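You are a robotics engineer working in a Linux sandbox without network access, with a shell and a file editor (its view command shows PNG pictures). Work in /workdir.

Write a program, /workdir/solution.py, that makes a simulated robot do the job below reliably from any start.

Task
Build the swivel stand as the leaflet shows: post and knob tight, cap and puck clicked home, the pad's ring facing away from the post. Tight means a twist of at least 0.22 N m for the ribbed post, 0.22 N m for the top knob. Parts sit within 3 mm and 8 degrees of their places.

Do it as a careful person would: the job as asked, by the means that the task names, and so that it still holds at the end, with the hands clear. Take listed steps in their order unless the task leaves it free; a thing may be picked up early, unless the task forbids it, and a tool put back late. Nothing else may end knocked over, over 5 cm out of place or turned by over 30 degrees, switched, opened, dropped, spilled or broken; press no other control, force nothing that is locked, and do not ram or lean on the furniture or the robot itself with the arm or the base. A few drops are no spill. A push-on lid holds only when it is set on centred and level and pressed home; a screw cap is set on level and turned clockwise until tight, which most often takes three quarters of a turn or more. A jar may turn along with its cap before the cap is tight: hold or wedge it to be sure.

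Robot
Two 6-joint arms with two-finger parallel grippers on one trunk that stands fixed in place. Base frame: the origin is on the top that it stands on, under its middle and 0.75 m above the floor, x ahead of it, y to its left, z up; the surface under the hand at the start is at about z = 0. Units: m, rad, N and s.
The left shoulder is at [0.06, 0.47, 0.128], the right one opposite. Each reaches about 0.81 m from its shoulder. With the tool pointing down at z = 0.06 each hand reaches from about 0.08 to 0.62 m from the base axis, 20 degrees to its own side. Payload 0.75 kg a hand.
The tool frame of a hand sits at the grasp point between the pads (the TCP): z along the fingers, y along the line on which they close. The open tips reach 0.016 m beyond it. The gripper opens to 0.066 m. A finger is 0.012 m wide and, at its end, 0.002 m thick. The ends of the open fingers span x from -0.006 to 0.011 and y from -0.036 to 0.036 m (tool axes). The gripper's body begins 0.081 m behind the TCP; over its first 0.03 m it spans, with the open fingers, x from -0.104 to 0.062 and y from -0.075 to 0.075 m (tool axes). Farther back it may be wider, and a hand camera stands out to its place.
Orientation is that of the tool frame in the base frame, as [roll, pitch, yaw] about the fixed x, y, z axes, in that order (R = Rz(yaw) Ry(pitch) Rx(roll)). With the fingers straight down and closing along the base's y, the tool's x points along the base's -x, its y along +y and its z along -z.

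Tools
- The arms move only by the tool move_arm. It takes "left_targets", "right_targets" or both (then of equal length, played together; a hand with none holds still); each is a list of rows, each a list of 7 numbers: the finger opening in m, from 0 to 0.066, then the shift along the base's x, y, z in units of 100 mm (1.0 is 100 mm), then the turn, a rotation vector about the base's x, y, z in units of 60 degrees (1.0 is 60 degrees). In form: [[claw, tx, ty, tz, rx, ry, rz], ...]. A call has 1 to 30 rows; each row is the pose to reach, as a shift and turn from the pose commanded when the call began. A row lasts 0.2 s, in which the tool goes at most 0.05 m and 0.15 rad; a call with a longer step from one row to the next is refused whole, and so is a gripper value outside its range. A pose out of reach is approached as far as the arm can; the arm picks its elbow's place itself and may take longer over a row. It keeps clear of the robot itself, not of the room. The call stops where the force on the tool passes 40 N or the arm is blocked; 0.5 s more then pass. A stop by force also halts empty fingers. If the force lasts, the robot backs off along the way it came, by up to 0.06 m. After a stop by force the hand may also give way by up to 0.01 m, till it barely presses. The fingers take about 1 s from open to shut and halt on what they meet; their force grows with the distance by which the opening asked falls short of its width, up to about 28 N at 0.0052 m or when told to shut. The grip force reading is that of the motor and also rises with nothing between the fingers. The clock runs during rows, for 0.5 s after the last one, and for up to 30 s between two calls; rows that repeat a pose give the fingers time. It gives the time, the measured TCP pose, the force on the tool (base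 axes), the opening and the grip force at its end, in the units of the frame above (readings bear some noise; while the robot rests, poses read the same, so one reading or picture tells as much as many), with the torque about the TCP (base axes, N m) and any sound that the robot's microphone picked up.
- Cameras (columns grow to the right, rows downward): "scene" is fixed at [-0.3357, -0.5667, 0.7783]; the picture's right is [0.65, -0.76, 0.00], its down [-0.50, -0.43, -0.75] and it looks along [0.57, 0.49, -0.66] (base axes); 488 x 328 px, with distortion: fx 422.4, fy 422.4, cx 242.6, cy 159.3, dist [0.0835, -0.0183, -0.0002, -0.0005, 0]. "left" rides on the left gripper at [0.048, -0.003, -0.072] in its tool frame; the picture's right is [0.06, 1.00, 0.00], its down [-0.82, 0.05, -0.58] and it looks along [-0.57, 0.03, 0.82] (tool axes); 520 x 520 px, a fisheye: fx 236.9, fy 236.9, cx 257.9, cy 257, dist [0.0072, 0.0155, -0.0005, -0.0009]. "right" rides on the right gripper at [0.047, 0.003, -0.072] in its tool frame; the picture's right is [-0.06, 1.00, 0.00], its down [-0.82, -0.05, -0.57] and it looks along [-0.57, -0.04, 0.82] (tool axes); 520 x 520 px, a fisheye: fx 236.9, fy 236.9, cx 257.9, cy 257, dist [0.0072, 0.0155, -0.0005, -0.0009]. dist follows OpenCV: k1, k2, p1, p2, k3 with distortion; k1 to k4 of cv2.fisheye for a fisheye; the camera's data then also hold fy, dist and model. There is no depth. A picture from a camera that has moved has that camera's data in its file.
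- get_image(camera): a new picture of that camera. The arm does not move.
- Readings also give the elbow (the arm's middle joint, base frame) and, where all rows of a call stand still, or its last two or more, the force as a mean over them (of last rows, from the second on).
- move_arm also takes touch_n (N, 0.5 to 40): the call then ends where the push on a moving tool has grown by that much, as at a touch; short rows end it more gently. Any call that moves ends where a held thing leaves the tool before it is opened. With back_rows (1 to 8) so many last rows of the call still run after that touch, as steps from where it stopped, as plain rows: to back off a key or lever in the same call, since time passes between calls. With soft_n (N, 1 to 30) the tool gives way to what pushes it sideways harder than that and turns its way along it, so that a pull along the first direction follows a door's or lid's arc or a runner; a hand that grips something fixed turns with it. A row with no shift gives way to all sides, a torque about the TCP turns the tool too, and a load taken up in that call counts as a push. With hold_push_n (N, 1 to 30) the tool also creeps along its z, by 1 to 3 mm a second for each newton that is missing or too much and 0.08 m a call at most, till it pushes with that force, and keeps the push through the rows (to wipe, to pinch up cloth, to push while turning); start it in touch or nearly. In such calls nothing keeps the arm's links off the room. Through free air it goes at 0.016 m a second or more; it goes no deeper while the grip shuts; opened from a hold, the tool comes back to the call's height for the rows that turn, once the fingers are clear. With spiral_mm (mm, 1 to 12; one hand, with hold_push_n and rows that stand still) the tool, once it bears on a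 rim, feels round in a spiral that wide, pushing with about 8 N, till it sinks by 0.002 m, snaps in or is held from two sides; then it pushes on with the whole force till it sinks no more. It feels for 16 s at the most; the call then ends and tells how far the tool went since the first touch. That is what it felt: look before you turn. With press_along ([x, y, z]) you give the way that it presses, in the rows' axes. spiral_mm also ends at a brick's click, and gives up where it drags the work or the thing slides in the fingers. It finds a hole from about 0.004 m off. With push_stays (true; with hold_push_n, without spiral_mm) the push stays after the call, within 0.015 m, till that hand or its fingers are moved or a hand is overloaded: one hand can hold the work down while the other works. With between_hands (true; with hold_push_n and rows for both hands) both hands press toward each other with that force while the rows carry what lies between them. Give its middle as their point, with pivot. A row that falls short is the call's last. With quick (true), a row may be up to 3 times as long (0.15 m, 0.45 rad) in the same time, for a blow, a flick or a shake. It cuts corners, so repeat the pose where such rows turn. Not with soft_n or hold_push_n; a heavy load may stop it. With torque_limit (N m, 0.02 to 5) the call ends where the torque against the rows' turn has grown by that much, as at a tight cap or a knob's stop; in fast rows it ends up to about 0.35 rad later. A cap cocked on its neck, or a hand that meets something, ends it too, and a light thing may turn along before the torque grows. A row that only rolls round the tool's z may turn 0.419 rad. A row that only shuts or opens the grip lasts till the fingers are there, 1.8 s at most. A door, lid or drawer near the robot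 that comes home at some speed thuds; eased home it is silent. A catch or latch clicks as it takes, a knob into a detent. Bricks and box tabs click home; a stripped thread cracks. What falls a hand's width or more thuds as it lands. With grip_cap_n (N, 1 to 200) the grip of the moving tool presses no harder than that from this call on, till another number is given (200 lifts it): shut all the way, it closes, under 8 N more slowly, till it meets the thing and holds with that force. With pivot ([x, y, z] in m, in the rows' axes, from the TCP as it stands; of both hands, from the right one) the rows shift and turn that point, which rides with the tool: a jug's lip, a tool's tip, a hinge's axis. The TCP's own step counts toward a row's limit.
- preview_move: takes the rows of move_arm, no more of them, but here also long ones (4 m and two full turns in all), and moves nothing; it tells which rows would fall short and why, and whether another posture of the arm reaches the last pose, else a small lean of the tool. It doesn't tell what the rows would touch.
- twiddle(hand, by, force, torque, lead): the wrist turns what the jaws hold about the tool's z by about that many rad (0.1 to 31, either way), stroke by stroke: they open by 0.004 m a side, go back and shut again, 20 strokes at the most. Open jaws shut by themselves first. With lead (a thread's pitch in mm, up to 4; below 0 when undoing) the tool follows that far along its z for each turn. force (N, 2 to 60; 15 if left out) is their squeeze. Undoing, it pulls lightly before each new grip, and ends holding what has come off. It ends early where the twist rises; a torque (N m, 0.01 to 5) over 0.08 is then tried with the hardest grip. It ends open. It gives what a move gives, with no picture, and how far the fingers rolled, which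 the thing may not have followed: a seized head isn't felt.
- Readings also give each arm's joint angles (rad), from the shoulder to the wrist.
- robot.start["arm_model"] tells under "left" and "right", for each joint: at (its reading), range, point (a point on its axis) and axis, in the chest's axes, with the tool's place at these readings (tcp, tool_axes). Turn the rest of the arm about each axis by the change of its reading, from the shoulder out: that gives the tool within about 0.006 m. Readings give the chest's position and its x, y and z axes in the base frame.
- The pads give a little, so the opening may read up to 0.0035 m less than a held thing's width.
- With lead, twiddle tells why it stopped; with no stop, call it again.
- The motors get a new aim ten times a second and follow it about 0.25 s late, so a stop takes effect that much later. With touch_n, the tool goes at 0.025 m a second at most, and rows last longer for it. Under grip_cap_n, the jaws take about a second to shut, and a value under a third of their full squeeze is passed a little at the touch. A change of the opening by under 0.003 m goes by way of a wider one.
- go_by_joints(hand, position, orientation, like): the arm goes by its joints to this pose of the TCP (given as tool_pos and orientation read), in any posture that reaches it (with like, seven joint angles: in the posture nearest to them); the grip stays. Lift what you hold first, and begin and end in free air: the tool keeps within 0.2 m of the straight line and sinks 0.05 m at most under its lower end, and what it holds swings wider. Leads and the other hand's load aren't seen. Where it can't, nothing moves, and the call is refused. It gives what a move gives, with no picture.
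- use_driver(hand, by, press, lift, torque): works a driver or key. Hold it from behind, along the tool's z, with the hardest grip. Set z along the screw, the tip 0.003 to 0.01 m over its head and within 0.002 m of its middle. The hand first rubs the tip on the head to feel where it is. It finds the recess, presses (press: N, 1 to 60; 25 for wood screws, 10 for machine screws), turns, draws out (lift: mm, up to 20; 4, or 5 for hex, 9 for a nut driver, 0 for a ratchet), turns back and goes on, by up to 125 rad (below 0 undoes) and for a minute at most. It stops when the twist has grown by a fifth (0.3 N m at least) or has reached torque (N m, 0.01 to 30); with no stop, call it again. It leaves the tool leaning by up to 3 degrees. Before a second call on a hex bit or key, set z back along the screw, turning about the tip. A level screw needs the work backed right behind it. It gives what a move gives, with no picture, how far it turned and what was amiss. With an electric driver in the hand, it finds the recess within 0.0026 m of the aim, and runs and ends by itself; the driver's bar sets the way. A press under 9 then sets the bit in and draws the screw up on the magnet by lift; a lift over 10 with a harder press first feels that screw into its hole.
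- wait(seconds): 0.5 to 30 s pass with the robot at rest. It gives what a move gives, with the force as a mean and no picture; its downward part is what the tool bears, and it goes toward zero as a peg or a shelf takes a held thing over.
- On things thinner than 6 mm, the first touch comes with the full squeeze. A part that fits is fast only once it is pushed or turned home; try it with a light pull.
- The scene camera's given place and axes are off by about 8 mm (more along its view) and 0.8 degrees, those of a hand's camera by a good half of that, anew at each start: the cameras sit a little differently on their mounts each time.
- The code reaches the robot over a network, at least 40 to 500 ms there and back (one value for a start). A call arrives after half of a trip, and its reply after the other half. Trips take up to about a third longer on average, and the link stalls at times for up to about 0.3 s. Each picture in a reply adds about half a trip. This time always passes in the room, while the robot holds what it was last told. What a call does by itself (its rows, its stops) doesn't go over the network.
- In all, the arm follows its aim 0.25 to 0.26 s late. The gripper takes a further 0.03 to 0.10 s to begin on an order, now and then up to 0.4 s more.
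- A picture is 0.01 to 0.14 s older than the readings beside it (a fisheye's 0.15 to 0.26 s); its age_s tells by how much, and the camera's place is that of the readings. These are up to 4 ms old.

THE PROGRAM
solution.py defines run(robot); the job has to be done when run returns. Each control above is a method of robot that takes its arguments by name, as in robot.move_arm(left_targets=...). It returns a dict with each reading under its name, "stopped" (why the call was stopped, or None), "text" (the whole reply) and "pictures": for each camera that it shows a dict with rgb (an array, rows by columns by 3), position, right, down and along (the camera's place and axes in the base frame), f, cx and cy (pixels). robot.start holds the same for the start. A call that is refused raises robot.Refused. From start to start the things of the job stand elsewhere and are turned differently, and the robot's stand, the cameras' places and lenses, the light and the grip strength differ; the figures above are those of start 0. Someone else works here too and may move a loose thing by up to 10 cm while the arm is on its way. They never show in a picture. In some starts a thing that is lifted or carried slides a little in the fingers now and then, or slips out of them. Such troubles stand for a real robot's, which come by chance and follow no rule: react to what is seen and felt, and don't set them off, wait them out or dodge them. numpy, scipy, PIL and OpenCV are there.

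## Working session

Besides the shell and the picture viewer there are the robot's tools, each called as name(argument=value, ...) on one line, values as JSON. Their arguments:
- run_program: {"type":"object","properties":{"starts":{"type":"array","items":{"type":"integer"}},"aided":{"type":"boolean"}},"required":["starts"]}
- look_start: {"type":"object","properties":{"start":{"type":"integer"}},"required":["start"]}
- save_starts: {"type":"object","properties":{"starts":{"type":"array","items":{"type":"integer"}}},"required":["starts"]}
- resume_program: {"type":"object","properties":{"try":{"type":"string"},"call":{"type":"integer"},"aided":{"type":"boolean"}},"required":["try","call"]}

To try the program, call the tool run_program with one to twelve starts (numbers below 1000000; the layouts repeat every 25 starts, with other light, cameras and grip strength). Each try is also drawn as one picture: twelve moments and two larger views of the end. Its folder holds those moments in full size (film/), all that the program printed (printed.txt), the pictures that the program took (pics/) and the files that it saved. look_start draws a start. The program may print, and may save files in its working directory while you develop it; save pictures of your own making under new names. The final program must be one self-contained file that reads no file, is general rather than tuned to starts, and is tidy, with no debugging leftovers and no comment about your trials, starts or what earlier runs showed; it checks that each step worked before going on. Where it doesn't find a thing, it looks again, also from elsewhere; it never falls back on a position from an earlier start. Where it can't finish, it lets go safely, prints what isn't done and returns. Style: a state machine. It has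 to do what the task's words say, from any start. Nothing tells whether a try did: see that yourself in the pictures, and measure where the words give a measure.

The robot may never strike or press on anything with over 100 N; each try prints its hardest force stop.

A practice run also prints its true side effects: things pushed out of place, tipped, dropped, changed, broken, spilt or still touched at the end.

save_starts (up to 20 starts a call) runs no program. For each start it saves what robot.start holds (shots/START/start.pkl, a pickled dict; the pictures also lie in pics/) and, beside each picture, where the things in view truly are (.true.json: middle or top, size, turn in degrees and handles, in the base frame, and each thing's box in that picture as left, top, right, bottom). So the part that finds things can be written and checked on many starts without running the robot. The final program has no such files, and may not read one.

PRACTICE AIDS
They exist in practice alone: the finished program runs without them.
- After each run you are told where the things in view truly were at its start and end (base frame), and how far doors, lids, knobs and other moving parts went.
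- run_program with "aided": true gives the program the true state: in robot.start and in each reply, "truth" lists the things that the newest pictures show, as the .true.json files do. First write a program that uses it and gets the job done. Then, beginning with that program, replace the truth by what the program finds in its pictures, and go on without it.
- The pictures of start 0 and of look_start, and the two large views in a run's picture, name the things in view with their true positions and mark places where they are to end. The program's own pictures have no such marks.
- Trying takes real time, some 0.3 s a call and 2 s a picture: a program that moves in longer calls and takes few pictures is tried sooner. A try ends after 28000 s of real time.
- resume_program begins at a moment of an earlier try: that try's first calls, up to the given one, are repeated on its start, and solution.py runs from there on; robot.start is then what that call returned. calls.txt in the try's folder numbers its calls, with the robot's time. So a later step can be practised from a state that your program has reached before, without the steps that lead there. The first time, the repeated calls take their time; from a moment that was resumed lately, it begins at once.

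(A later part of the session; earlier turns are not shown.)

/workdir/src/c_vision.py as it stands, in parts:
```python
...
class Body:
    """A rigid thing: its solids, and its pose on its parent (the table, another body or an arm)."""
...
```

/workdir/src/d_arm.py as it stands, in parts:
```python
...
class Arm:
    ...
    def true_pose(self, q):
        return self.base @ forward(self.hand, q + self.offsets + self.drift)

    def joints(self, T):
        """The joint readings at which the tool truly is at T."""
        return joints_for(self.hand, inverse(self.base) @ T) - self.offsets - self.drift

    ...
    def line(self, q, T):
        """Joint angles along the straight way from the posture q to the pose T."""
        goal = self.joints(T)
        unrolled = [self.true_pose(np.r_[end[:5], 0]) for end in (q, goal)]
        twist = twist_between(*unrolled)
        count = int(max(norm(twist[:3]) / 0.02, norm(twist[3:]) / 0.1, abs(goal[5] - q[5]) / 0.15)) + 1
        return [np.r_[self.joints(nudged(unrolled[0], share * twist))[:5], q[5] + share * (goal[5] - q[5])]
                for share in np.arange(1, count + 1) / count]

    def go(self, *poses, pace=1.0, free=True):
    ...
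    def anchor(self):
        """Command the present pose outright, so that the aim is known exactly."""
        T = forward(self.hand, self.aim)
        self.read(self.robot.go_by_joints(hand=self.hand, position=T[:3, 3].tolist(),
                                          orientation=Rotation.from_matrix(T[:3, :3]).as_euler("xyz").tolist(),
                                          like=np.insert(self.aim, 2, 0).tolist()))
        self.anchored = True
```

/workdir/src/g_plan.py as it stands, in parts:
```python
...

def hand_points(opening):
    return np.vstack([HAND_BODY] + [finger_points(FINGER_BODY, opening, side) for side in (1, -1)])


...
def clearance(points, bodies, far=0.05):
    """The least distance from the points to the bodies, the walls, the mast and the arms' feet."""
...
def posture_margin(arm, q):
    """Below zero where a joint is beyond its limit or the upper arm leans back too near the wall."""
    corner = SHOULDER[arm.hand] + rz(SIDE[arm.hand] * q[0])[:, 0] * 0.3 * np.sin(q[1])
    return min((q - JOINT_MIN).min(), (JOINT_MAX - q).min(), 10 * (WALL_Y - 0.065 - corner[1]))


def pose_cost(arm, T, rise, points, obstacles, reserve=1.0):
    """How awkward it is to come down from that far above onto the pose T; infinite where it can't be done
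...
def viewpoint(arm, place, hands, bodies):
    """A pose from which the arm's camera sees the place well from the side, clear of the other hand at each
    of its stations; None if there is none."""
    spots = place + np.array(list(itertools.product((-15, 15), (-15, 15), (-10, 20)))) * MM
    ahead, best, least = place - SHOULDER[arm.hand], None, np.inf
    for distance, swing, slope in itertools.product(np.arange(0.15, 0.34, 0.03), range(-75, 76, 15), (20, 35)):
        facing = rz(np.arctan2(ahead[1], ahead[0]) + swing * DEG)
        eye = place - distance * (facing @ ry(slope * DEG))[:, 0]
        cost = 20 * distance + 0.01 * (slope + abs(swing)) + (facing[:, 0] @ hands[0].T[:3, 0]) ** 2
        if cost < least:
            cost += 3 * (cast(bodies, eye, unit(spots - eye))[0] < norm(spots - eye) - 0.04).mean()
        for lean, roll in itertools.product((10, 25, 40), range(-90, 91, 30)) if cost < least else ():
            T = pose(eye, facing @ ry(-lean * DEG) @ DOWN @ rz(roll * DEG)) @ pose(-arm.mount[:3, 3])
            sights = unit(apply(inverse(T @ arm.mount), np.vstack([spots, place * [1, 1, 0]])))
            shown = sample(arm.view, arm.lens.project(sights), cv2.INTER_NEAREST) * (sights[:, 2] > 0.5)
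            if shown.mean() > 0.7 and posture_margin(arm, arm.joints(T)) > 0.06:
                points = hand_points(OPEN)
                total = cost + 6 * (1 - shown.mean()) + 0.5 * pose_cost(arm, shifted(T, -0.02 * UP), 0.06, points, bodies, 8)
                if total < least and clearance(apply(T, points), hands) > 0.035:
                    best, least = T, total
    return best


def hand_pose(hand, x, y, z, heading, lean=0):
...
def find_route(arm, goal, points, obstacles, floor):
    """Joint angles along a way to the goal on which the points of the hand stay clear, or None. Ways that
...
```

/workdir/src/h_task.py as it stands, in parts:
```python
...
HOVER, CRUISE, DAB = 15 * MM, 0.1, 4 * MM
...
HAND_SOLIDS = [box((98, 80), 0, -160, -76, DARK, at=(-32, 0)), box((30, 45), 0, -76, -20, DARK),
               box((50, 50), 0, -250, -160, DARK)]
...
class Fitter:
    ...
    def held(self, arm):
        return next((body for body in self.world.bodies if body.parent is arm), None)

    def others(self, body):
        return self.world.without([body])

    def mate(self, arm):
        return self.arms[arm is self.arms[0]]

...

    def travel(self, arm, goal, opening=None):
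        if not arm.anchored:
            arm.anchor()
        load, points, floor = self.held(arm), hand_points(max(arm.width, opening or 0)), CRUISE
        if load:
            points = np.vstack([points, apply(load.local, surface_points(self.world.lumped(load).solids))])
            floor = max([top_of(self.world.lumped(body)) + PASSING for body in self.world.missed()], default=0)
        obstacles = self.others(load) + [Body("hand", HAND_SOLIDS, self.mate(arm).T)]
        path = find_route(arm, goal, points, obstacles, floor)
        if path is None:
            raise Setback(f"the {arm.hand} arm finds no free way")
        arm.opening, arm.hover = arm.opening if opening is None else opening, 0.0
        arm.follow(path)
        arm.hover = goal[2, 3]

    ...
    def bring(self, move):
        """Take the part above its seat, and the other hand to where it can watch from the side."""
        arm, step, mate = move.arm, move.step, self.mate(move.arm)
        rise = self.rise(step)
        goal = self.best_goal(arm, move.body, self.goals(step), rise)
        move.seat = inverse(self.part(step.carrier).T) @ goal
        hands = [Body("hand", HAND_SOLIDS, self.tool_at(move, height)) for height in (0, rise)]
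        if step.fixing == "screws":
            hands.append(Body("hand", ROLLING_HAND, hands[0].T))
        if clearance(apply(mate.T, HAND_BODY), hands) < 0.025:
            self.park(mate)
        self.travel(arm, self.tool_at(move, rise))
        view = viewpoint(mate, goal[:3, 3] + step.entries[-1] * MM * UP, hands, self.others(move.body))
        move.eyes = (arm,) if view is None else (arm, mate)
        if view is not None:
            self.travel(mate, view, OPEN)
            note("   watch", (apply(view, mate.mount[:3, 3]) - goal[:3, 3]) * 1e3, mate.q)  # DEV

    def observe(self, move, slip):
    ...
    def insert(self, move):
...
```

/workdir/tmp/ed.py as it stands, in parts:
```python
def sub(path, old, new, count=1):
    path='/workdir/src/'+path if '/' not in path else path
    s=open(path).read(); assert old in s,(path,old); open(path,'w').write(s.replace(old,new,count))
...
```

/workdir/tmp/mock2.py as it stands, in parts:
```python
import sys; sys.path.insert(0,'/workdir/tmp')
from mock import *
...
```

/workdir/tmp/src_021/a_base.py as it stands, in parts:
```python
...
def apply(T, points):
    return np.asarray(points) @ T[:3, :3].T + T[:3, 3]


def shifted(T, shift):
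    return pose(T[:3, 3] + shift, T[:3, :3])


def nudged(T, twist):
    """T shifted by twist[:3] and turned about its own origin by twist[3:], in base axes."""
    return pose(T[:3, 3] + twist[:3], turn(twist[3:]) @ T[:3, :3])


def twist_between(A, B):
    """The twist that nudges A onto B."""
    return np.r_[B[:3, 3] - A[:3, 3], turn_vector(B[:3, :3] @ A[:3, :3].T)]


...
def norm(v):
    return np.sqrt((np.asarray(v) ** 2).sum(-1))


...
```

```bash
cd /workdir; cat src/b_shapes.py; cat src/c_vision.py
```

```text
# ---------------------------------------------------------------- shapes of the parts

TABLE, DARK, DARK_SIDE, WHITE, WHITE_SIDE, STEEL, STEEL_SIDE, RED, RED_SIDE, CREAM, CREAM_SIDE = range(11)
# Colours relative to that of the table top.
COLOURS = np.array([[0.85, 0.85, 0.85], [0.45, 0.32, 0.27], [0.15, 0.13, 0.12], [1.9, 1.35, 1.1],
                    [1.0, 0.75, 0.6], [1.25, 0.89, 0.74], [0.7, 0.65, 0.62], [1.4, 0.25, 0.2],
                    [0.7, 0.15, 0.13], [1.6, 1.1, 0.85], [1.2, 0.85, 0.7]])
OCTAGON = np.array([[1, 0], [0, 1], [0.70711, 0.70711], [0.70711, -0.70711]])


@dataclass(eq=False)
class Solid:
    """A rounded rectangle (a circle if half equals corner) drawn out along z, maybe with a hole."""
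    half: np.ndarray
    corner: float
    low: float
    high: float
    paint: int
    frame: np.ndarray
    hole: "Solid" = None
    outlines: str = "top foot sides"

    def moved(self, T):
        return replace(self, frame=T @ self.frame, hole=self.hole and self.hole.moved(T))

    def span(self, origin, rays):
        """Where rays (own frame) enter and leave, and whether they enter by an end face."""
        rays = np.where(abs(rays) < 1e-9, 1e-9, rays)
        a, b = (self.low - origin[2]) / rays[:, 2], (self.high - origin[2]) / rays[:, 2]
        if self.half.max() <= self.corner:
            square = rays[:, 0] ** 2 + rays[:, 1] ** 2
            middle = -(rays[:, :2] @ origin[:2]) / square
            under = middle ** 2 - (origin[:2] @ origin[:2] - self.corner ** 2) / square
            chord = np.sign(under) * np.sqrt(abs(under))
            near, far = middle - chord, middle + chord
        else:
            reach = abs(OCTAGON) @ (self.half - self.corner) + self.corner
            speed = rays[:, :2] @ OCTAGON.T + 1e-12
            middle, chord = -(OCTAGON @ origin[:2]) / speed, reach / abs(speed)
            near, far = (middle - chord).max(1), (middle + chord).min(1)
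        ends = np.minimum(a, b)
        return np.maximum(near, ends), np.minimum(far, np.maximum(a, b)), ends > near

    def cast(self, origin, rays):
        """Depth (inf for a miss) and paint of the first surface that each ray meets."""
        near, far, on_end = self.span(origin, rays)
        if self.hole:
            enter, leave, _ = self.hole.span(origin, rays)
            inside = (enter <= near + 1e-7) & (leave > near)
            on_floor = origin[2] + leave * rays[:, 2] < self.hole.low + 1e-6
            near, on_end = np.where(inside, leave + 1e-7, near), np.where(inside, on_floor, on_end)
        return np.where((near < far) & (near > 0), near, np.inf), np.where(on_end, self.paint, self.paint + 1)

    def distance(self, points):
        """Distance of points (own frame) from the surface, below zero inside."""
        d = abs(points[:, :2]) - (self.half - self.corner)
        side = norm(np.maximum(d, 0)) + np.minimum(d.max(1), 0) - self.corner
        end = np.maximum(self.low - points[:, 2], points[:, 2] - self.high)
        return np.hypot(np.maximum(side, 0), np.maximum(end, 0)) + np.minimum(np.maximum(side, end), 0)

    def rim(self, step):
        """Points round the outline as (corner x, corner y, angle of the normal)."""
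        if self.half.max() <= self.corner:
            count = int(np.clip(2 * np.pi * self.corner / step, 12, 110))
            return np.c_[np.zeros((count, 2)), np.arange(count) * 2 * np.pi / count]
        rows = []
        for k, (x, y) in enumerate(((1, 0), (0, 1), (-1, 0), (0, -1))):
            count = int(np.clip(2 * self.half[1 - k % 2] / step, 3, 30))
            rows += [(x or t, y or t, k * np.pi / 2) for t in (2 * np.arange(count) + 1) / count - 1]
        return np.array(rows)

    def marks(self, eye, step):
        """Points on the outlines seen from eye, as rim() plus (share of the height, is upright)."""
        rim, rows = self.rim(step), [np.zeros((0, 5))]
        for name, level in (("foot", 0.0), ("top", 1.0)):
            if name in self.outlines:
                rows.append(np.c_[rim, np.full(len(rim), level), np.zeros(len(rim))])
        if "sides" in self.outlines:
            signs = np.array([[1, 1], [-1, 1], [-1, -1], [1, -1]])
            towards = signs * (self.half - self.corner) - eye[:2]
            ahead = np.arctan2(-eye[1], -eye[0])
            bearing = wrap(np.arctan2(towards[:, 1], towards[:, 0]) - ahead)
            spread = np.arcsin(np.minimum(1, self.corner / norm(towards)))
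            count = int(np.clip((self.high - self.low) * norm(eye[:2]) / norm(eye) / step, 1, 16))
            for side in (1, -1):
                k = np.argmax(side * bearing + spread)
                angle = ahead + bearing[k] + side * (spread[k] + np.pi / 2)
                rows.append(np.array([(*signs[k], angle, (i + 0.5) / count, 1) for i in range(count)]))
        return np.vstack(rows)

    def points(self, marks):
        """Places and tangents of marks in the part's frame."""
        c, s = np.cos(marks[:, 2]), np.sin(marks[:, 2])
        places = np.c_[marks[:, :2] * (self.half - self.corner) + self.corner * np.c_[c, s],
                       self.low + marks[:, 3] * (self.high - self.low)]
        tangents = np.where(marks[:, 4:] > 0, UP, np.c_[-s, c, 0 * c])
        return apply(self.frame, places), tangents @ self.frame[:3, :3].T


def box(half, corner, low, high, paint, at=(0, 0), yaw=0, hole=None, outlines="top foot sides", frame=None):
    """A solid from sizes in mm and degrees; hole is (half, corner, floor)."""
    frame = pose((at[0] * MM, at[1] * MM, 0), rz(yaw * DEG)) if frame is None else frame
    if hole:
        hole = box(*hole, high, paint, frame=frame, outlines="top foot" if hole[2] <= 0 else "top")
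    return Solid(np.array(half) * MM, corner * MM, low * MM, high * MM, paint, frame, hole, outlines)


def disc(radius, low, high, paint, bore=None, floor=None, **more):
    hole = bore and ((bore, bore), bore, low if floor is None else floor)
    return box((radius, radius), radius, low, high, paint, hole=hole, **more)


POCKETS = [38.2 * rz(a * DEG)[:2, 0] for a in (45, 135, 225, 315)]
ROUND_PIN, SQUARE_PIN, LINK_PIN = np.array([36.0, 42.0]), np.array([44.3, -36.0]), np.array([-89.3, 0.0])
SHAPES = {
    "plate": [disc(65.9, 0, 4.2, DARK), disc(61.5, 4.2, 7.6, DARK, outlines="top"),
              disc(10.7, 7.6, 44.8, DARK), disc(3.2, 44.8, 59.4, STEEL)]
             + [disc(16.3, 7.6, 10.8, DARK, bore=15.1, at=at, outlines="top") for at in POCKETS],
    "slug": [disc(13.45, 0, 13.3, STEEL)],
    "cover": [disc(65.4, 0, 19.6, DARK), disc(19.85, 24, 34, DARK, bore=11.4, outlines="top")],
    "trim": [disc(20.8, 0, 7.45, STEEL, bore=11.6)],
    "post": [disc(19.4, 0, 39.5, DARK), disc(8.8, 39.5, 71.6, STEEL), disc(3.3, 71.6, 85.4, STEEL)],
    "glide": [disc(19.45, 0, 7.35, WHITE, bore=9.15)],
    "collar": [disc(23.8, 0, 17.25, DARK, bore=9.35), disc(4.0, 9.1, 21.8, STEEL, at=ROUND_PIN),
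               box((4.9, 4.9), 0.5, 9.1, 24, STEEL, at=SQUARE_PIN), disc(2.7, 24, 32.5, STEEL, at=SQUARE_PIN)]
              + [disc(10.9, 0, 9.1, DARK, at=at) for at in (ROUND_PIN, SQUARE_PIN)]
              + [box((17, 7.9), 0, 0, 9.1, DARK, at=0.65 * at, yaw=np.arctan2(at[1], at[0]) / DEG)
                 for at in (ROUND_PIN, SQUARE_PIN)],
    "knob": [disc(19.0, 0, 17.3, DARK), disc(12.15, 17, 19.75, STEEL, outlines="top")],
    "cradle": [disc(17.85, 16.9, 25.3, DARK, bore=14.3, floor=21.5), disc(10.5, 0, 16.9, DARK)],
    "link": [box((10.6, 10.6), 7.5, 0, 15.2, DARK, hole=((5.05, 5.05), 0, 0)),
             box((44.55, 8.55), 0, 0, 15.2, DARK, at=(-54.55, 0)),
             box((4.2, 4.2), 0.5, 15.2, 25.8, STEEL, at=LINK_PIN)],
    "puck": [disc(13.9, 0, 11.3, WHITE)],
    "cap": [disc(8.7, 0, 10.1, RED)],
    "socket": [box((15.7, 9.8), 2, 0, 35.8, DARK, hole=((6.05, 3.6), 0, 14))],
    "pad": [box((42.3, 50.3), 9.5, -3.5, 3.5, DARK, frame=pose((0, 0, 0.072), rx(np.pi / 2))),
            disc(23.35, 3.4, 3.6, WHITE, bore=19.3, frame=pose((0, 0, 0.0757), rx(np.pi / 2)), outlines="top"),
            box((5.5, 3.2), 0, 0, 22, DARK)],
    "holder": [box((49.5, 21.5), 0, 0, 3, CREAM), box((32, 8.5), 0, 3, 27, CREAM, outlines="")],
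    "leaflet": [box((94, 210), 0, 0, 3, CREAM),
                box((2, 210), 0, 0, 303, CREAM, frame=pose((-0.09, 0, 0), ry(28.5 * DEG)), outlines="")],
}


# ---------------------------------------------------------------- hand cameras

# Corners of a finger's outline in the tool frame, for the finger at +y with the gripper shut.
FINGER = np.array([[19.58, 27.51, -41.62], [8.69, 0.2, 16.09], [-1.31, -0.14, 15.26], [-30.49, 8.08, -63.94],
                   [-18.64, 7.22, -45.38], [-20.05, 8.39, -74.71]]) * MM
FINGER_EDGES = ((0, 1, 0.4, 0.95, 16), (1, 2, 0.15, 0.85, 6), (2, 3, 0.03, 0.85, 20), (4, 5, 0.5, 0.85, 6))
FINGER_COVER = np.array([[11.5, -1.5, 18], [-2, -1.7, 16], [-30, 6, -64], [-20, 6, -75], [20, 80, -75],
                         [33, 80, -38], [25, 19, -33]]) * MM


@dataclass(eq=False)
class Body:
    """A rigid thing: its solids, and its pose on its parent (the table, another body or an arm)."""
    kind: str
    solids: list
    local: np.ndarray
    parent: object = None
    slot: slice = None
    missed: bool = False

    def rests_on(self, other):
        """Whether it is the other body or is carried by it."""
        return self is other or isinstance(self.parent, Body) and self.parent.rests_on(other)

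    @property
    def T(self):
        return self.parent.T @ self.local if self.parent else self.local

    @cached_property
    def corners(self):
        return corners(self.solids)

    def effect(self):
        return adjoint(self.T)

    def correct(self, step):
        self.local = self.local @ pose(step[:3], turn(step[3:]))


class Lens:
    """A fisheye lens."""

    def __init__(self, picture):
        self.f, self.centre = picture["f"], np.array([picture["cx"], picture["cy"]])
        self.angle = np.linspace(0, 2.0, 801)
        self.radius = self.f * self.angle * np.polyval([*picture["dist"][::-1], 1], self.angle ** 2)

    def project(self, points):
        off_axis = np.maximum(norm(points[..., :2]), 1e-12)
        radius = np.interp(np.arctan2(off_axis, points[..., 2]), self.angle, self.radius)
        return self.centre + points[..., :2] * (radius / off_axis)[..., None]

    def rays(self, pixels):
        offset = pixels - self.centre
        angle = np.interp(norm(offset), self.radius, self.angle)[..., None]
        return np.concatenate([unit(offset) * np.sin(angle), np.cos(angle)], -1)


def sample(image, pixels, how=cv2.INTER_LINEAR):
    """The image's values at pixels of any array shape."""
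    flat = pixels.reshape(-1, 2).astype(np.float32)
    grid = np.zeros((len(flat) // 256 + 1, 256, 2), np.float32)
    grid.reshape(-1, 2)[:len(flat)] = flat
    values = cv2.remap(image, grid, None, how).reshape(-1, *image.shape[2:])
    return values[:len(flat)].reshape(*pixels.shape[:-1], *image.shape[2:])


def finger_points(corners, opening, side):
    return (corners + [0, opening / 2, 0]) * [1, side, 1]


def find_mount(picture, given, opening):
    """The camera's true pose in the tool frame, from where the fingers' outlines lie in its picture."""
    lens, blue = Lens(picture), picture["rgb"][..., 2].astype(np.float32)
    points, tangents = [], []
    for side in (1, -1):
        corners = finger_points(FINGER, opening, side)
        for a, b, first, last, count in FINGER_EDGES:
            points += [corners[a] + t * (corners[b] - corners[a]) for t in np.linspace(first, last, count)]
            tangents += [side * (corners[b] - corners[a])] * count
    points, tangents = np.array(points), np.array(tangents)

    def outline(twist, shift=0.0):
        return lens.project(apply(inverse(nudged(given, twist)), points + shift))

    twist, prior = np.zeros(6), np.diag(1 / np.repeat([4 * MM, 0.006], 3) ** 2)
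    outward = unit(outline(twist, 1e-3 * tangents) - outline(twist))[:, ::-1] * [-1, 1]
    shifts = np.array(list(itertools.product(np.arange(-14, 15) * MM, repeat=3)))
    pixels, soft = outline(twist, -shifts[:, None]), cv2.GaussianBlur(np.minimum(blue, 120), (0, 0), 2)
    twist[:3] = shifts[(sample(soft, pixels + 3 * outward) - sample(soft, pixels - 3 * outward)).sum(1).argmax()]
    sharp = cv2.GaussianBlur(blue, (0, 0), 0.7)
    for reach in (10, 6, 3, 2):
        track = outline(twist)[:, None] + np.arange(-reach, reach + 0.01, 0.25)[:, None] * outward[:, None]
        slope = sample(sharp, track + 0.75 * outward[:, None]) - sample(sharp, track - 0.75 * outward[:, None])
        found = track[np.arange(len(track)), slope.argmax(1)]
        for _ in range(6):
            errors = ((outline(twist) - found) * outward).sum(1) / 0.4
            J = np.array([((outline(twist + d) - outline(twist)) * outward).sum(1) / 0.4e-6 for d in np.eye(6) * 1e-6])
            weighted = J * (slope.max(1) > 20) / (1 + errors ** 2)
            twist = twist - np.linalg.solve(weighted @ J.T + prior, weighted @ errors + prior @ twist)
    return nudged(given, twist)


def free_view(lens, mount, opening, shape):
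    """Which pixels of a hand's camera show the room and not the hand itself."""
    rows, columns = np.indices(shape)
    off_centre = np.hypot(columns - lens.centre[0], rows - lens.centre[1]) / lens.f
    free = ((off_centre < 1.135) & (rows < 455)).astype(np.uint8)
    free[:3] = free[:, :3] = free[:, -3:] = 0
    for side in (1, -1):
        corners = apply(inverse(mount), finger_points(FINGER_COVER, opening, side))
        outline = np.linspace(corners, np.roll(corners, -1, 0), 12, axis=1).reshape(-1, 3)
        cv2.fillPoly(free, [lens.project(outline).round().astype(np.int32)], 0)
    return free


class Photo:
    """A hand camera's picture, in colours relative to the table's, and where it is free of the hands."""

    def __init__(self, rgb, arm):
        self.arm, self.q, self.lens = arm, arm.q, arm.lens
        self.rgb = rgb  # DEV
        self.free = free_view(arm.lens, arm.mount, arm.width, rgb.shape[:2])
        seen = rgb[::3, ::3][self.free[::3, ::3] > 0].astype(np.float32)
        blue = seen[(seen[:, 2] > 1.25 * seen[:, 0]) & (seen[:, 1] > 1.15 * seen[:, 0]) & (seen[:, 2] > 80)]
        table = np.percentile(blue, 60, axis=0) if len(blue) > 50 else (110, 155, 185)
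        self.grey_ratio = float(table[2] / table[0])
        self.colour = cv2.GaussianBlur(rgb.astype(np.float32) / np.float32(table), (0, 0), 0.6)

    @property
    def camera(self):
        return self.arm.true_pose(self.q) @ self.arm.mount

    @cached_property
    def clutter(self):
        """How surely (0 to 1) each pixel shows something other than the bare table."""
        red, _, blue = cv2.split(self.colour)
        bare = ((red < 1.2 * blue) & (red > 0.7 * blue) & (blue > 0.6) & (self.free > 0)).astype(np.float32)
        weight = cv2.blur(bare, (61, 61))
        red, blue = (c * (weight + 0.02) / (cv2.blur(c * bare, (61, 61)) + 0.02) for c in (red, blue))
        greyness = (red / (blue + 0.01) - 1) / (self.grey_ratio - 1)
        return np.clip(np.maximum((greyness - 0.2) / 0.25, (0.56 - blue) / 0.14), 0, 1)

    def blank_out(self, points):
        """Leave out what a convex thing with these points covers."""
        sights = unit(apply(inverse(self.camera), points))
        pixels = self.lens.project(sights[sights[:, 2] > 0.1]).round().astype(np.int32)
        if len(pixels) > 2:
            outline = [cv2.convexHull(pixels)]
            cv2.polylines(cv2.fillPoly(self.free, outline, 0), outline, True, 0, 3)

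    def shows(self, pixels):
        return sample(self.free, pixels, cv2.INTER_NEAREST) > 0


def cast(bodies, origin, rays):
    """Depth, paint and solid number of what each ray meets first among the bodies."""
    depth, paint, number = np.full(len(rays), np.inf), np.zeros(len(rays), int), np.zeros(len(rays), int)
    for k, (body, solid) in enumerate(((b, s) for b in bodies for s in b.solids), 1):
        T = body.T @ solid.frame
        middle = T[:3, 3] + T[:3, 2] * (solid.low + solid.high) / 2 - origin
        bound = solid.half @ solid.half + (solid.high - solid.low) ** 2 / 4
        near = np.flatnonzero((rays @ middle) ** 2 > middle @ middle - bound)
        if len(near):
            d, p = solid.cast((origin - T[:3, 3]) @ T[:3, :3], rays[near] @ T[:3, :3])
            first = d < depth[near]
            depth[near[first]], paint[near[first]], number[near[first]] = d[first], p[first], k
    return depth, paint, number


@dataclass
class Edges:
    """Points of a body's outline, each with the plane through the camera in which it was seen."""
    points: np.ndarray
    planes: np.ndarray
    weights: np.ndarray
    expected: float
    codes: np.ndarray = None  # DEV

    def errors(self, camera, T):
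        """In pixels."""
        return (unit(apply(inverse(camera) @ T, self.points)) * self.planes).sum(1)

    def normal_equations(self, camera, T, scale):
        """Robust least squares for a twist of the body; scale is the error (pixels) still trusted."""
        levers = self.points @ T[:3, :3].T
        sights = levers + T[:3, 3] - camera[:3, 3]
        pull = self.planes @ camera[:3, :3].T / norm(sights)[:, None]
        errors = (sights * pull).sum(1)
        J = np.hstack([pull, cross(levers, pull)])
        weighted = J.T * (self.weights / (1 + (errors / scale) ** 2) ** 2 / max(scale, 0.8) ** 2)
        return weighted @ J, weighted @ errors

    def bias(self, camera, T, focal):
        """Covariance of the error in the pose that blur and glare cause, however many points there are."""
        points = apply(T, self.points)
        sight, radius = points.mean(0) - camera[:3, 3], norm(points - points.mean(0)).mean() + MM
        pixel = norm(sight) / focal
        C = np.diag(np.repeat([0.2 * pixel, 0.3 * pixel / radius], 3) ** 2)
        C[:3, :3] += np.outer(sight, sight) * (0.4 * pixel / radius) ** 2
        return C


def agreement(views, bodies, within=1.0, least=10.0):
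    """The share of the bodies' outline that was seen where it is expected; nan if too little is in view.
    Views are the edges found in each of some photos."""
    matched = [sum(edges[body].weights @ (abs(edges[body].errors(photo.camera, body.T)) < within) for body in bodies)
               for photo, edges in views.items()]
    expected = np.array([sum(edges[body].expected for body in bodies) for edges in views.values()])
    if expected.sum() < least:
        return np.nan
    return np.sqrt(expected) @ (matched / np.maximum(expected, 6.0)) / (np.sqrt(expected).sum() + 1e-9)


def find_edges(photo, wanted, bodies, reach):
    """Look for the outlines of the wanted bodies up to reach pixels from where they are expected."""
    camera = photo.camera
    eye, lens, rows = camera[:3, 3], photo.lens, []
    codes = []  # DEV
    for k, body in enumerate(wanted):
        seen_from = inverse(camera) @ body.T
        for solid in body.solids:
            local_eye = apply(inverse(body.T @ solid.frame), eye)
            for shape in filter(None, (solid, solid.hole)):
                marks = shape.marks(local_eye, 3.5 * norm(local_eye - UP * solid.high) / lens.f)
                places, tangents = shape.points(marks)
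                rows.append(np.c_[places, apply(seen_from, places), tangents @ seen_from[:3, :3].T,
                                  np.full(len(marks), k)])
                codes.append(np.c_[marks, np.full((len(marks), 2), [body.solids.index(solid), shape is not solid])])  # DEV
    rows = np.vstack(rows)
    codes = np.vstack(codes)[photo.shows(lens.project(rows[:, 3:6]))]  # DEV
    rows = rows[photo.shows(lens.project(rows[:, 3:6]))]
    pixels = lens.project(rows[:, 3:6])
    along = unit(lens.project(rows[:, 3:6] + 1e-4 * rows[:, 6:9]) - pixels)
    across = along[:, ::-1] * [1, -1]

    flanks = lens.rays(np.vstack([pixels - 0.7 * across, pixels + 0.7 * across])) @ camera[:3, :3].T
    depth, paint, number = (a.reshape(2, -1) for a in cast(bodies, eye, flanks))
    distance = norm(rows[:, 3:6])
    keep = (paint[0] != paint[1]) & (depth.min(0) > distance * 0.96 - 2 * MM) & (depth.min(0) < distance + 4 * MM)
    keep |= (number[0] != number[1]) & (abs(depth.min(0) - distance) < 2 * MM) & (depth.max(0) > distance + 1.5 * MM)
    shade = np.where(depth[0] < depth[1], -0.1, 0.1)[keep, None]
    rows, pixels, along, across, paint = rows[keep], pixels[keep], along[keep], across[keep], paint[:, keep]
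    codes = codes[keep]  # DEV
    contrast = np.where((paint[0] == paint[1])[:, None], shade, COLOURS[paint[1]] - COLOURS[paint[0]])
    worth = np.clip(norm(contrast) / 0.8, 0.25, 1) * np.where(paint.sum(0) == STEEL_SIDE + TABLE, 0.3, 1)

    offsets = np.arange(-reach - 1, reach + 1.01, 0.5)
    track = pixels[:, None] + offsets[:, None] * across[:, None]
    profile = sum(sample(photo.colour, track + d * along[:, None], cv2.INTER_CUBIC) for d in (-1, 0, 1)) / 3
    slope = profile[:, 2:] - profile[:, :-2]
    strength = norm(slope)
    right_way = np.clip(2.5 * (slope * unit(contrast)[:, None]).sum(2) / (strength + 1e-9), 0, 1)
    before, at, after = strength[:, :-2], strength[:, 1:-1], strength[:, 2:]
    merit = (np.sqrt(at) * right_way[:, 1:-1] * np.exp(-0.7 * (offsets[2:-2] / reach) ** 2)
             * ((at >= before) & (at > after) & (at > 0.012) & photo.shows(track[:, 2:-2])))
    best = np.arange(len(rows)), merit.argmax(1)
    bend = np.minimum(before[best] - 2 * at[best] + after[best], -1e-9)
    offset = offsets[2:-2][best[1]] + np.clip(0.25 * (before[best] - after[best]) / bend, -0.5, 0.5)
    found = pixels + offset[:, None] * across
    planes = cross(lens.rays(found - along / 2), lens.rays(found + along / 2))
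    planes /= (planes * lens.rays(found + across)).sum(1)[:, None]
    weights = worth * np.minimum(1, at[best] / (0.06 * worth + 0.01)) * (merit[best] > 0)

    edges = {}
    for k, body in enumerate(wanted):
        own = rows[:, 9] == k
        hit = own & (weights > 0)
        edges[body] = Edges(rows[hit, :3], planes[hit], weights[hit], worth[own].sum())
        edges[body].codes = codes[hit]  # DEV
    return edges
```

```bash
cd /workdir; export OPENBLAS_NUM_THREADS=1; cat tmp/ed.py; cat > tmp/e3.py <<'E'
import sys; sys.path.insert(0,'/workdir/tmp')
from ed import *
sub('src/d_arm.py','''        """Joint angles along the straight way from the posture q to the pose T."""
        goal = self.joints(T)
        unrolled = [self.true_pose(np.r_[end[:5], 0]) for end in (q, goal)]
        twist = twist_between(*unrolled)
        count = int(max(norm(twist[:3]) / 0.02, norm(twist[3:]) / 0.1, abs(goal[5] - q[5]) / 0.15)) + 1
        return [np.r_[self.joints(nudged(unrolled[0], share * twist))[:5], q[5] + share * (goal[5] - q[5])]
                for share in np.arange(1, count + 1) / count]
''','''        """Joint angles along the way from the posture q to the pose T: straight but for the even turning of the
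        waist and the wrist."""
        goal, even = self.joints(T), np.array([1, 0, 0, 0, 0, 1])
        ends = [self.true_pose(end * (1 - even)) for end in (q, goal)]
        twist, way = twist_between(*ends), goal - q
        count = int(max(norm(twist[:3]) / 0.02, norm(twist[3:]) / 0.1, abs(way[0]) / 0.05, abs(way[5]) / 0.15)) + 1
        return [self.joints(nudged(ends[0], share * twist)) + even * (q + share * way)
                for share in np.arange(1, count + 1) / count]
''')
sub('src/g_plan.py','''def hand_points(opening):''','''@lru_cache
def hand_points(opening):''')
sub('src/g_plan.py','''            if shown.mean() > 0.7 and posture_margin(arm, arm.joints(T)) > 0.06:
                points = hand_points(OPEN)
                total = cost + 6 * (1 - shown.mean()) + 0.5 * pose_cost(arm, shifted(T, -0.02 * UP), 0.06, points, bodies, 8)
                if total < least and clearance(apply(T, points), hands) > 0.035:
                    best, least = T, total
''','''            total = cost + 6 * (1 - shown.mean())
            if shown.mean() > 0.7 and total < least and arm.joints(T)[0] < 1.6 and clearance(apply(T, points), hands) > 0.035:
                total += 0.5 * pose_cost(arm, shifted(T, -0.02 * UP), 0.06, points, bodies, 8)
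                if total < least:
                    best, least = T, total
''')
sub('src/g_plan.py','''    ahead, best, least = place - SHOULDER[arm.hand], None, np.inf
''','''    ahead, points, best, least = place - SHOULDER[arm.hand], hand_points(OPEN), None, np.inf
''')
sub('src/h_task.py','''    def travel(self, arm, goal, opening=None):
        if not arm.anchored:
            arm.anchor()
        load, points, floor = self.held(arm), hand_points(max(arm.width, opening or 0)), CRUISE
''','''    def route(self, arm, goal, opening):
        load, points, floor = self.held(arm), hand_points(max(arm.width, opening or 0)), CRUISE
''')
sub('src/h_task.py','''        obstacles = self.others(load) + [Body("hand", HAND_SOLIDS, self.mate(arm).T)]
        path = find_route(arm, goal, points, obstacles, floor)
''','''        return find_route(arm, goal, points, self.others(load) + [Body("hand", HAND_SOLIDS, self.mate(arm).T)], floor)

    def travel(self, arm, goal, opening=None):
        if not arm.anchored:
            arm.anchor()
        path = self.route(arm, goal, opening)
''')
sub('src/h_task.py','''        move.eyes = (arm,) if view is None else (arm, mate)
        if view is not None:
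            self.travel(mate, view, OPEN)
''','''        move.eyes = (arm,)
        if view is not None and self.route(mate, view, OPEN):
            move.eyes = (arm, mate)
            self.travel(mate, view, OPEN)
''')
E
python3 tmp/e3.py; (V=1 python3 tmp/mock2.py runs/021_start0 runs/021_start2 > tmp/m1.txt 2>&1 &  V=1 python3 tmp/mock2.py runs/021_start7 runs/021_start1 >tmp/m2.txt 2>&1; wait); cat tmp/m1.txt tmp/m2.txt | cut -c1-1500
```

```text
def sub(path, old, new, count=1):
    path='/workdir/src/'+path if '/' not in path else path
    s=open(path).read(); assert old in s,(path,old); open(path,'w').write(s.replace(old,new,count))
def between(path, a, b, new):
    path='/workdir/src/'+path if '/' not in path else path
    s=open(path).read(); i=s.index(a); j=s.index(b,i) if b else len(s); open(path,'w').write(s[:i]+new+s[j:])
0 cpu 25 sim 940 [ 0.18 -0.01] glide>:r socket>:r plate>:l slug:l (30,-72,35,r0.2) slug:l (24,-70,35,r0.2) slug:l (30,-77,35,r0.1) slug:l (24,-78,35,r-2.4) cover:l (30,-75,35,r0.2) trim:r (27,44,20,r-0.4) post:l (27,-30,20,r-0.4) glide:r (27,44,20,r-0.3) collar:r (24,29,20,r-0.8) glide:r (27,44,20,r-0.3) knob:r (27,74,20,r-0.1) cradle:r (27,80,20,r-0.1) link:r (21,76,20,r0.1) puck:r10 (24,80,20,r-0.1) cap:r10 (24,136,35,r2.4) socket:r (27,68,20,r-0.0) cap:r pad:r (18,83,20,r0.5) cap:r30 Not done: []
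2 cpu 25 sim 940 [ 0.24 -0.01] glide>:r plate>:r slug:l (27,-52,35,r-0.5) slug:l (27,-107,35,r-1.3) slug:l (24,-36,35,r-0.3) slug:l (24,-116,35,r-1.3) cover:l20 (24,-51,35,r-0.1) trim:r (27,81,20,r-0.3) post:l (27,-66,20,r-0.3) glide:r (27,81,20,r-0.0) collar:r10 (24,96,35,r0.8) glide:r (27,81,20,r-0.0) knob:r (27,81,20,r0.0) cradle:r20 (18,71,20,r-0.1) link:r (21,83,20,r0.2) puck:r10 (24,86,20,r0.0) cap:r (27,143,35,r2.5) socket:r (21,89,20,r0.4) cap:r pad:r (18,89,20,r0.5) cap:r30 Not done: []
7 cpu 26 sim 970 [ 0.21 -0.01] socket>:r plate>:l slug:l (24,-50,35,r-0.2) slug:r (24,45,35,r-0.1) slug:l (24,-61,35,r-0.1) slug:l10 (27,-127,35,r-0.9) cover:l (33,-108,35,r-1.4) trim:l (27,-93,20,r-0.2) post:l (27,-93,20,r-0.1) glide:r20 (21,92,20,r0.4) collar>:r20 collar:r (27,77,20,r0.0) glide:l (27,-93,20,r0.2) knob:r (27,77,20,r0.1) cradle:r10 (24,69,20,r-0.1) link>:r20 link:r (21,79,20,r0.2) puck:r (27,84,20,r0.0) cap:r10 (24,139,35,r2.5) socket:r (27,71,20,r0.1) cap:r pad:r (18,71,20,r0.3) cap:r30 Not done: []
1 cpu 30 sim 957 [ 0.26 -0.02] puck>:l plate>:l slug:l (30,-111,35,r-1.4) slug:l (24,-51,35,r-0.3) slug:l (27,-133,35,r-0.9) slug:l (24,-71,35,r0.0) cover:l (24,-144,35,r2.7) trim:l (24,-144,35,r2.6) post:l (27,-114,20,r-1.3) glide:r (24,142,35,r2.5) collar:r (21,82,20,r-0.0) glide:r (24,142,35,r2.5) knob:r (27,82,20,r-0.0) cradle:r20 (21,163,20,r2.7) link>:r link:r (21,84,20,r0.1) puck:l (24,-146,35,r2.4) cap:r (24,144,35,r2.4) socket:r (24,91,20,r0.3) cap:r pad:r (18,91,20,r0.5) cap:r30 Not done: []
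```

```bash
cd /workdir; export OPENBLAS_NUM_THREADS=1; cat solution.py; cat tmp/s6.py; cat src/f_find.py; (V=1 python3 tmp/mock2.py runs/021_start3 runs/021_start4 > tmp/m1.txt 2>&1 &  V=1 python3 tmp/mock2.py runs/021_start6 runs/021_start13 >tmp/m2.txt 2>&1; wait); cat tmp/m1.txt tmp/m2.txt | cut -c1-1500
```

```text
import sys; sys.path.insert(0,'/workdir')
from dev import *
def run(robot):
    robot=Rec(robot); ROBOT[:]=[robot]; J=Job(robot); work(robot,J,J.survey)
import sys; sys.path.insert(0,'/workdir')
from dev import *
import dev,json,resource
dev.checkpoint=lambda *a: None
def survey(d):
    R=Replay(d); J=Job(R); calls=iter([(k,kw['camera']) for k,n,kw,r in R.L if n=='get_image'])
    def travel(arm,goal,opening=None):
        k,h=next(calls); R.n=k-1; assert h==arm.hand; arm.read(R.L[k-1][3])
    J.travel=travel; J.park=lambda a: None; t=time.time(); J.survey(); del J.travel,J.park
    return J,R,time.time()-t
if __name__=='__main__':
  for d in sys.argv[1:]:
    J,R,t=survey('runs/'+d); B=truth_bodies(sum((r.get('truth') or [] for k,n,kw,r in R.L[:R.n+1]),[]))
    print(d,f'{t:.0f}s',resource.getrusage(0).ru_maxrss//1000,'MB',' '.join(f"{b.kind}{'?' if b.missed else ''}:{min([norm((b.T-c.T)[:2,3]) for c in B if c.kind==b.kind],default=0)*1e3:.0f}" for b in J.world.bodies))


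# ---------------------------------------------------------------- finding parts on the table

CELL = 2 * MM
# The turns (degrees) at which a kind's footprint is sought, and further ones that give the same footprint.
FOOTPRINT_TURNS = {"collar": range(0, 360, 10), "link": range(0, 180, 6), "socket": range(0, 180, 30),
                   "holder": range(0, 180, 6), "leaflet": range(-20, 21, 2)}
ALIASES = {"plate": range(0, 90, 15), "stand": range(0, 360, 15), "link": (0, 180), "holder": (0, 180),
           "socket": (0, 45, 90, 135)}
TALL = ("cradle", "socket", "post")


def hidden_by(bodies, photo):
    """Which pixels of the photo the bodies cover."""
    camera, size = photo.camera, photo.free.shape[0]
    pixels = np.indices((size // 2, size // 2))[::-1].reshape(2, -1).T * 2 + 0.5
    depth = cast(bodies, camera[:3, 3], photo.lens.rays(pixels) @ camera[:3, :3].T)[0]
    covered = np.isfinite(depth).astype(np.uint8).reshape(size // 2, -1)
    return cv2.dilate(cv2.resize(covered, (size, size), interpolation=cv2.INTER_NEAREST), np.ones((5, 5), np.uint8))


def corners(solids):
    return np.vstack([apply(s.frame, list(itertools.product(*np.c_[-s.half, s.half], (s.low, s.high)))) for s in solids])


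def turned_on_table(solids, yaw):
    """The pose in which the thing stands on the table's origin with its middle."""
    points = corners(solids)
    return pose(R=rz(yaw)) @ pose((points.min(0) + points.max(0)) * [-0.5, -0.5, 0])


def footprint(solids, T):
    """A template that rewards clutter under the thing and bare table round it."""
    half = int(abs(apply(T, corners(solids))[:, :2]).max() / CELL) + 6
    grid = (np.indices((2 * half + 1,) * 2).reshape(2, -1).T - half) * CELL
    depth = cast([Body("", solids, T)], 20 * UP, unit(np.c_[grid, np.full(len(grid), -20.0)]))[0]
    inside = np.isfinite(depth).reshape(2 * half + 1, -1).astype(np.float32)
    near, far = (cv2.dilate(inside, cv2.getStructuringElement(cv2.MORPH_ELLIPSE, (n, n))) for n in (3, 11))
    return (inside / inside.sum() - (far - near) / (far - near).sum()) / 2


class Search:
    """Looks for parts in what some photos show besides the bodies already known."""

    def __init__(self, known, photos):
        self.known, self.photos = known, photos
        self.cameras = {photo: photo.camera for photo in photos}
        self.open = {photo: photo.free & ~hidden_by(known, photo) for photo in photos}
        self.low, self.high = self.occupancy(5 * MM), self.occupancy(18 * MM)

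    def occupancy(self, height):
        """A plan of the table at that height: 1 for clutter, -1 for none and 0 where no photo tells."""
        grid = np.stack(np.meshgrid(*map(np.arange, TABLE_LOW, TABLE_HIGH, (CELL, CELL)), [height], indexing="ij"), -1)[:, :, 0]
        total = weights = 0
        for photo, camera in self.cameras.items():
            points = apply(inverse(camera), grid)
            pixels = photo.lens.project(points)
            weight = sample(self.open[photo], pixels, cv2.INTER_NEAREST) * np.minimum(camera[2, 3] / norm(points), 0.85) ** 4
            total, weights = total + weight * sample(photo.clutter, pixels), weights + weight
        sure = np.clip((total / (weights + 1e-9) - 0.55) / 0.25, -1, 1)
        return (sure * np.minimum(1, weights / 0.08) * on_free_table(grid)).astype(np.float32)

    def guesses(self, kind, solids, count):
        plan, yaws = self.high if kind in TALL else self.low, np.array(FOOTPRINT_TURNS.get(kind, (0,))) * DEG
        aliases = ALIASES.get("stand" if kind == "plate" and len(solids) > len(SHAPES[kind]) else kind, (0,))
        matches = np.array([cv2.filter2D(plan, -1, footprint(solids, turned_on_table(solids, yaw)),
                                         borderType=cv2.BORDER_CONSTANT) for yaw in yaws])
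        best = matches.max(0)
        for _ in range(count):
            row, column = np.unravel_index(best.argmax(), best.shape)
            if best[row, column] < 0.35:
                return
            yaw, place = yaws[matches[:, row, column].argmax()], np.r_[TABLE_LOW + CELL * np.array([row, column]), 0]
            yield [Body(kind, solids, shifted(turned_on_table(solids, yaw + a * DEG), place)) for a in aliases]
            cv2.circle(best, (int(column), int(row)), 10, 0, -1)

    def best_photos(self, body, count=4):
        def merit(photo):
            sight = apply(inverse(self.cameras[photo]), body.T[:3, 3] + [[0, 0, 0.01], [0.012, 0, 0], [-0.006, 0.01, 0], [-0.006, -0.01, 0]])
            return sample(self.open[photo], photo.lens.project(sight), cv2.INTER_NEAREST).mean() ** 2 / norm(sight[0])
        return [photo for photo in sorted(self.photos, key=merit, reverse=True)[:count] if merit(photo) > 0]

    def fit(self, body):
        """Slide and turn the body onto the edges near it; gives how well it then explains the photos."""
        photos, prior = self.best_photos(body), np.diag(spread(6, 15) ** 2)
        bodies = [body] + [other for other in self.known if norm(other.T[:2, 3] - body.T[:2, 3]) < 0.25]
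        for reach in (6, 3, 2):
            views = {photo: find_edges(photo, [body], bodies, reach) for photo in photos}
            for _ in range(3):
                terms = [edges[body].normal_equations(self.cameras[photo], body.T, reach / 2) for photo, edges in views.items()]
                H, g = sum((t[0] for t in terms), np.zeros((6, 6))), sum((t[1] for t in terms), np.zeros(6))
                body.local = nudged(body.local, -np.linalg.solve(np.eye(6) + prior @ H, prior @ g))
        outline = np.mean([agreement({photo: views[photo]}, [body], 1.5, 0) for photo in photos] or 0)
        paint = np.mean([self.likeness(body, photo) for photo in photos] or 0)
        body.detail = outline, paint  # DEV
        return (outline + paint) / 2

    def likeness(self, body, photo):
        """How well (0 to 1) the colours on and round the body suit its paints."""
        camera = self.cameras[photo]
        outline = photo.lens.project(apply(inverse(camera) @ body.T, body.corners))
        low, high = (np.clip(a, 0, len(photo.free) - 1).astype(int) for a in (outline.min(0) - 7, outline.max(0) + 7))
        window = np.s_[low[1]:high[1] + 1, low[0]:high[0] + 1]
        pixels = np.mgrid[window][::-1].transpose(1, 2, 0)
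        paint = cast([body], camera[:3, 3], photo.lens.rays(pixels.reshape(-1, 2)) @ camera[:3, :3].T)[1].reshape(pixels.shape[:2])
        red, green, blue = cv2.split(photo.colour[window])
        clutter, usable = photo.clutter[window], self.open[photo][window] > 0
        near, far = (cv2.dilate((paint > 0).astype(np.uint8), np.ones((n, n), np.uint8)) > 0 for n in (3, 11))
        dark, reddish = np.clip((0.95 - red) / 0.2, 0, 1), np.clip(red / (green + 0.01) - 1.8, 0, 1)
        bright = np.clip((red - 0.6) / 0.3, 0, 1) * clutter * (1 - reddish)
        white = np.exp(-0.5 * ((blue - 1.13) / 0.14) ** 2)
        suits = np.select([(paint == DARK) | (paint == DARK_SIDE), paint == WHITE, paint == STEEL, paint == RED, paint >= CREAM],
                          [dark, bright * (0.4 + 0.6 * white), bright * (1 - 0.3 * white), reddish, bright], -1)
        on, beside = usable & (suits >= 0), usable & far & ~near
        return suits[on].sum() / (on.sum() + 1) * (1 - clutter[beside].sum() / (beside.sum() + 1))

    def find(self, wanted, least):
        """A pose for as many of the wanted bodies as can be made out with at least that score."""
        spots, fits = [], {}
        for kind, solids in {body.kind: body.solids for body in wanted}.items():
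            for trials in self.guesses(kind, solids, len(wanted) + 3):
                score, body = max(((self.fit(body), body) for body in trials), key=lambda fit: fit[0])
                spot = next((k for k, p in enumerate(spots) if norm(p - body.T[:2, 3]) < 0.02), len(spots))
                spots[spot:spot + 1] = spots[spot:spot + 1] or [body.T[:2, 3]]
                if score > fits.get((kind, spot), (least,))[0]:
                    fits[kind, spot] = score, body.T
        scores = np.array([[fits.get((body.kind, k), (0,))[0] for k in range(len(spots))] for body in wanted])
        self.fits = fits  # DEV
        note("   search", [(wanted[i].kind, round(float(scores[i, k]), 2)) for i, k in zip(*linear_sum_assignment(-scores))])  # DEV
        return {i: fits[wanted[i].kind, k][1] for i, k in zip(*linear_sum_assignment(-scores)) if scores[i, k] > 0}
3 cpu 25 sim 908 [ 0.24 -0.01] plate>:l slug:l (27,-52,35,r-0.6) slug:l (27,-107,35,r-1.4) slug:l (24,-51,20,r-1.0) slug:l10 (24,-116,35,r-1.4) cover:l (33,-111,35,r1.2) trim:l10 (24,-141,35,r2.6) post:l (30,-126,35,r2.1) glide:l (27,-96,20,r0.2) collar:r (27,81,20,r-0.1) glide:l (27,-96,20,r0.2) knob:r (27,81,20,r-0.0) cradle:r10 (21,87,20,r0.0) link:r (21,66,20,r-0.0) puck:r10 (21,57,20,r-0.2) cap:r (27,141,35,r2.5) socket:r (27,74,20,r-0.0) cap:r pad:r (18,74,20,r0.2) cap:r30 Not done: []
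4 cpu 28 sim 952 [ 0.25 -0.02] slug>:l plate>:l slug:l (24,-70,35,r0.0) slug:l (27,-139,35,r2.7) slug:l (24,-65,35,r-0.1) slug:l (27,-132,35,r-0.9) cover:l20 (24,-113,35,r-1.4) trim:l (30,-128,35,r-0.9) post:l (30,-128,35,r2.1) glide:r (27,81,20,r0.0) collar:r (27,81,20,r0.0) glide:r (27,81,20,r0.0) knob>:r20 knob:r (27,81,20,r0.0) cradle:r10 (24,147,35,r2.6) link:r (21,67,20,r0.0) puck:r30 (18,87,20,r0.1) cap:r (27,142,35,r2.5) socket:r (27,75,20,r0.0) cap:r pad:r (18,75,20,r0.2) cap:r30 Not done: []
6 cpu 29 sim 967 [ 0.22 -0.02] slug>:l cap>:r plate>:l slug:r (27,112,35,r-1.3) slug:l (30,-121,35,r2.2) slug:r (27,104,35,r-1.3) slug:l10 (27,-128,35,r-0.8) cover:l (33,-109,35,r-1.2) trim:l (27,-95,20,r-0.1) post:l (30,-125,35,r2.2) glide:r (27,78,20,r0.0) collar:r (24,93,35,r0.9) glide:r (27,78,20,r0.0) knob:r (27,78,20,r0.1) cradle:r10 (24,84,20,r0.0) link:r (21,81,20,r0.2) puck:l10 (blind) cap:r (27,81,20,r0.1) socket:r10 (24,87,20,r0.4) cap:r pad:r (18,87,20,r-1.8) cap:r30 Not done: []
13 cpu 25 sim 937 [0.18 0.01] plate>:l slug:r (27,31,35,r-0.4) slug:r (24,85,35,r0.5) slug:l (27,-30,35,r-0.4) slug:l (24,-93,35,r0.6) cover:l (30,-74,35,r0.1) trim:l20 (27,-104,35,r-1.3) post>:l10 post:l (27,-44,20,r-0.4) glide:r (27,75,20,r-0.1) collar:r (24,30,20,r-0.3) glide:r (27,75,20,r-0.1) knob:r (27,75,20,r-0.1) cradle:r10 (24,81,20,r-0.1) link>:r10 link:r (21,77,20,r0.0) puck:r10 (21,66,20,r-0.2) cap:r30 (21,77,20,r0.1) socket:r (21,83,20,r0.3) cap:r pad:r (18,83,20,r0.4) cap:r30 Not done: []
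```

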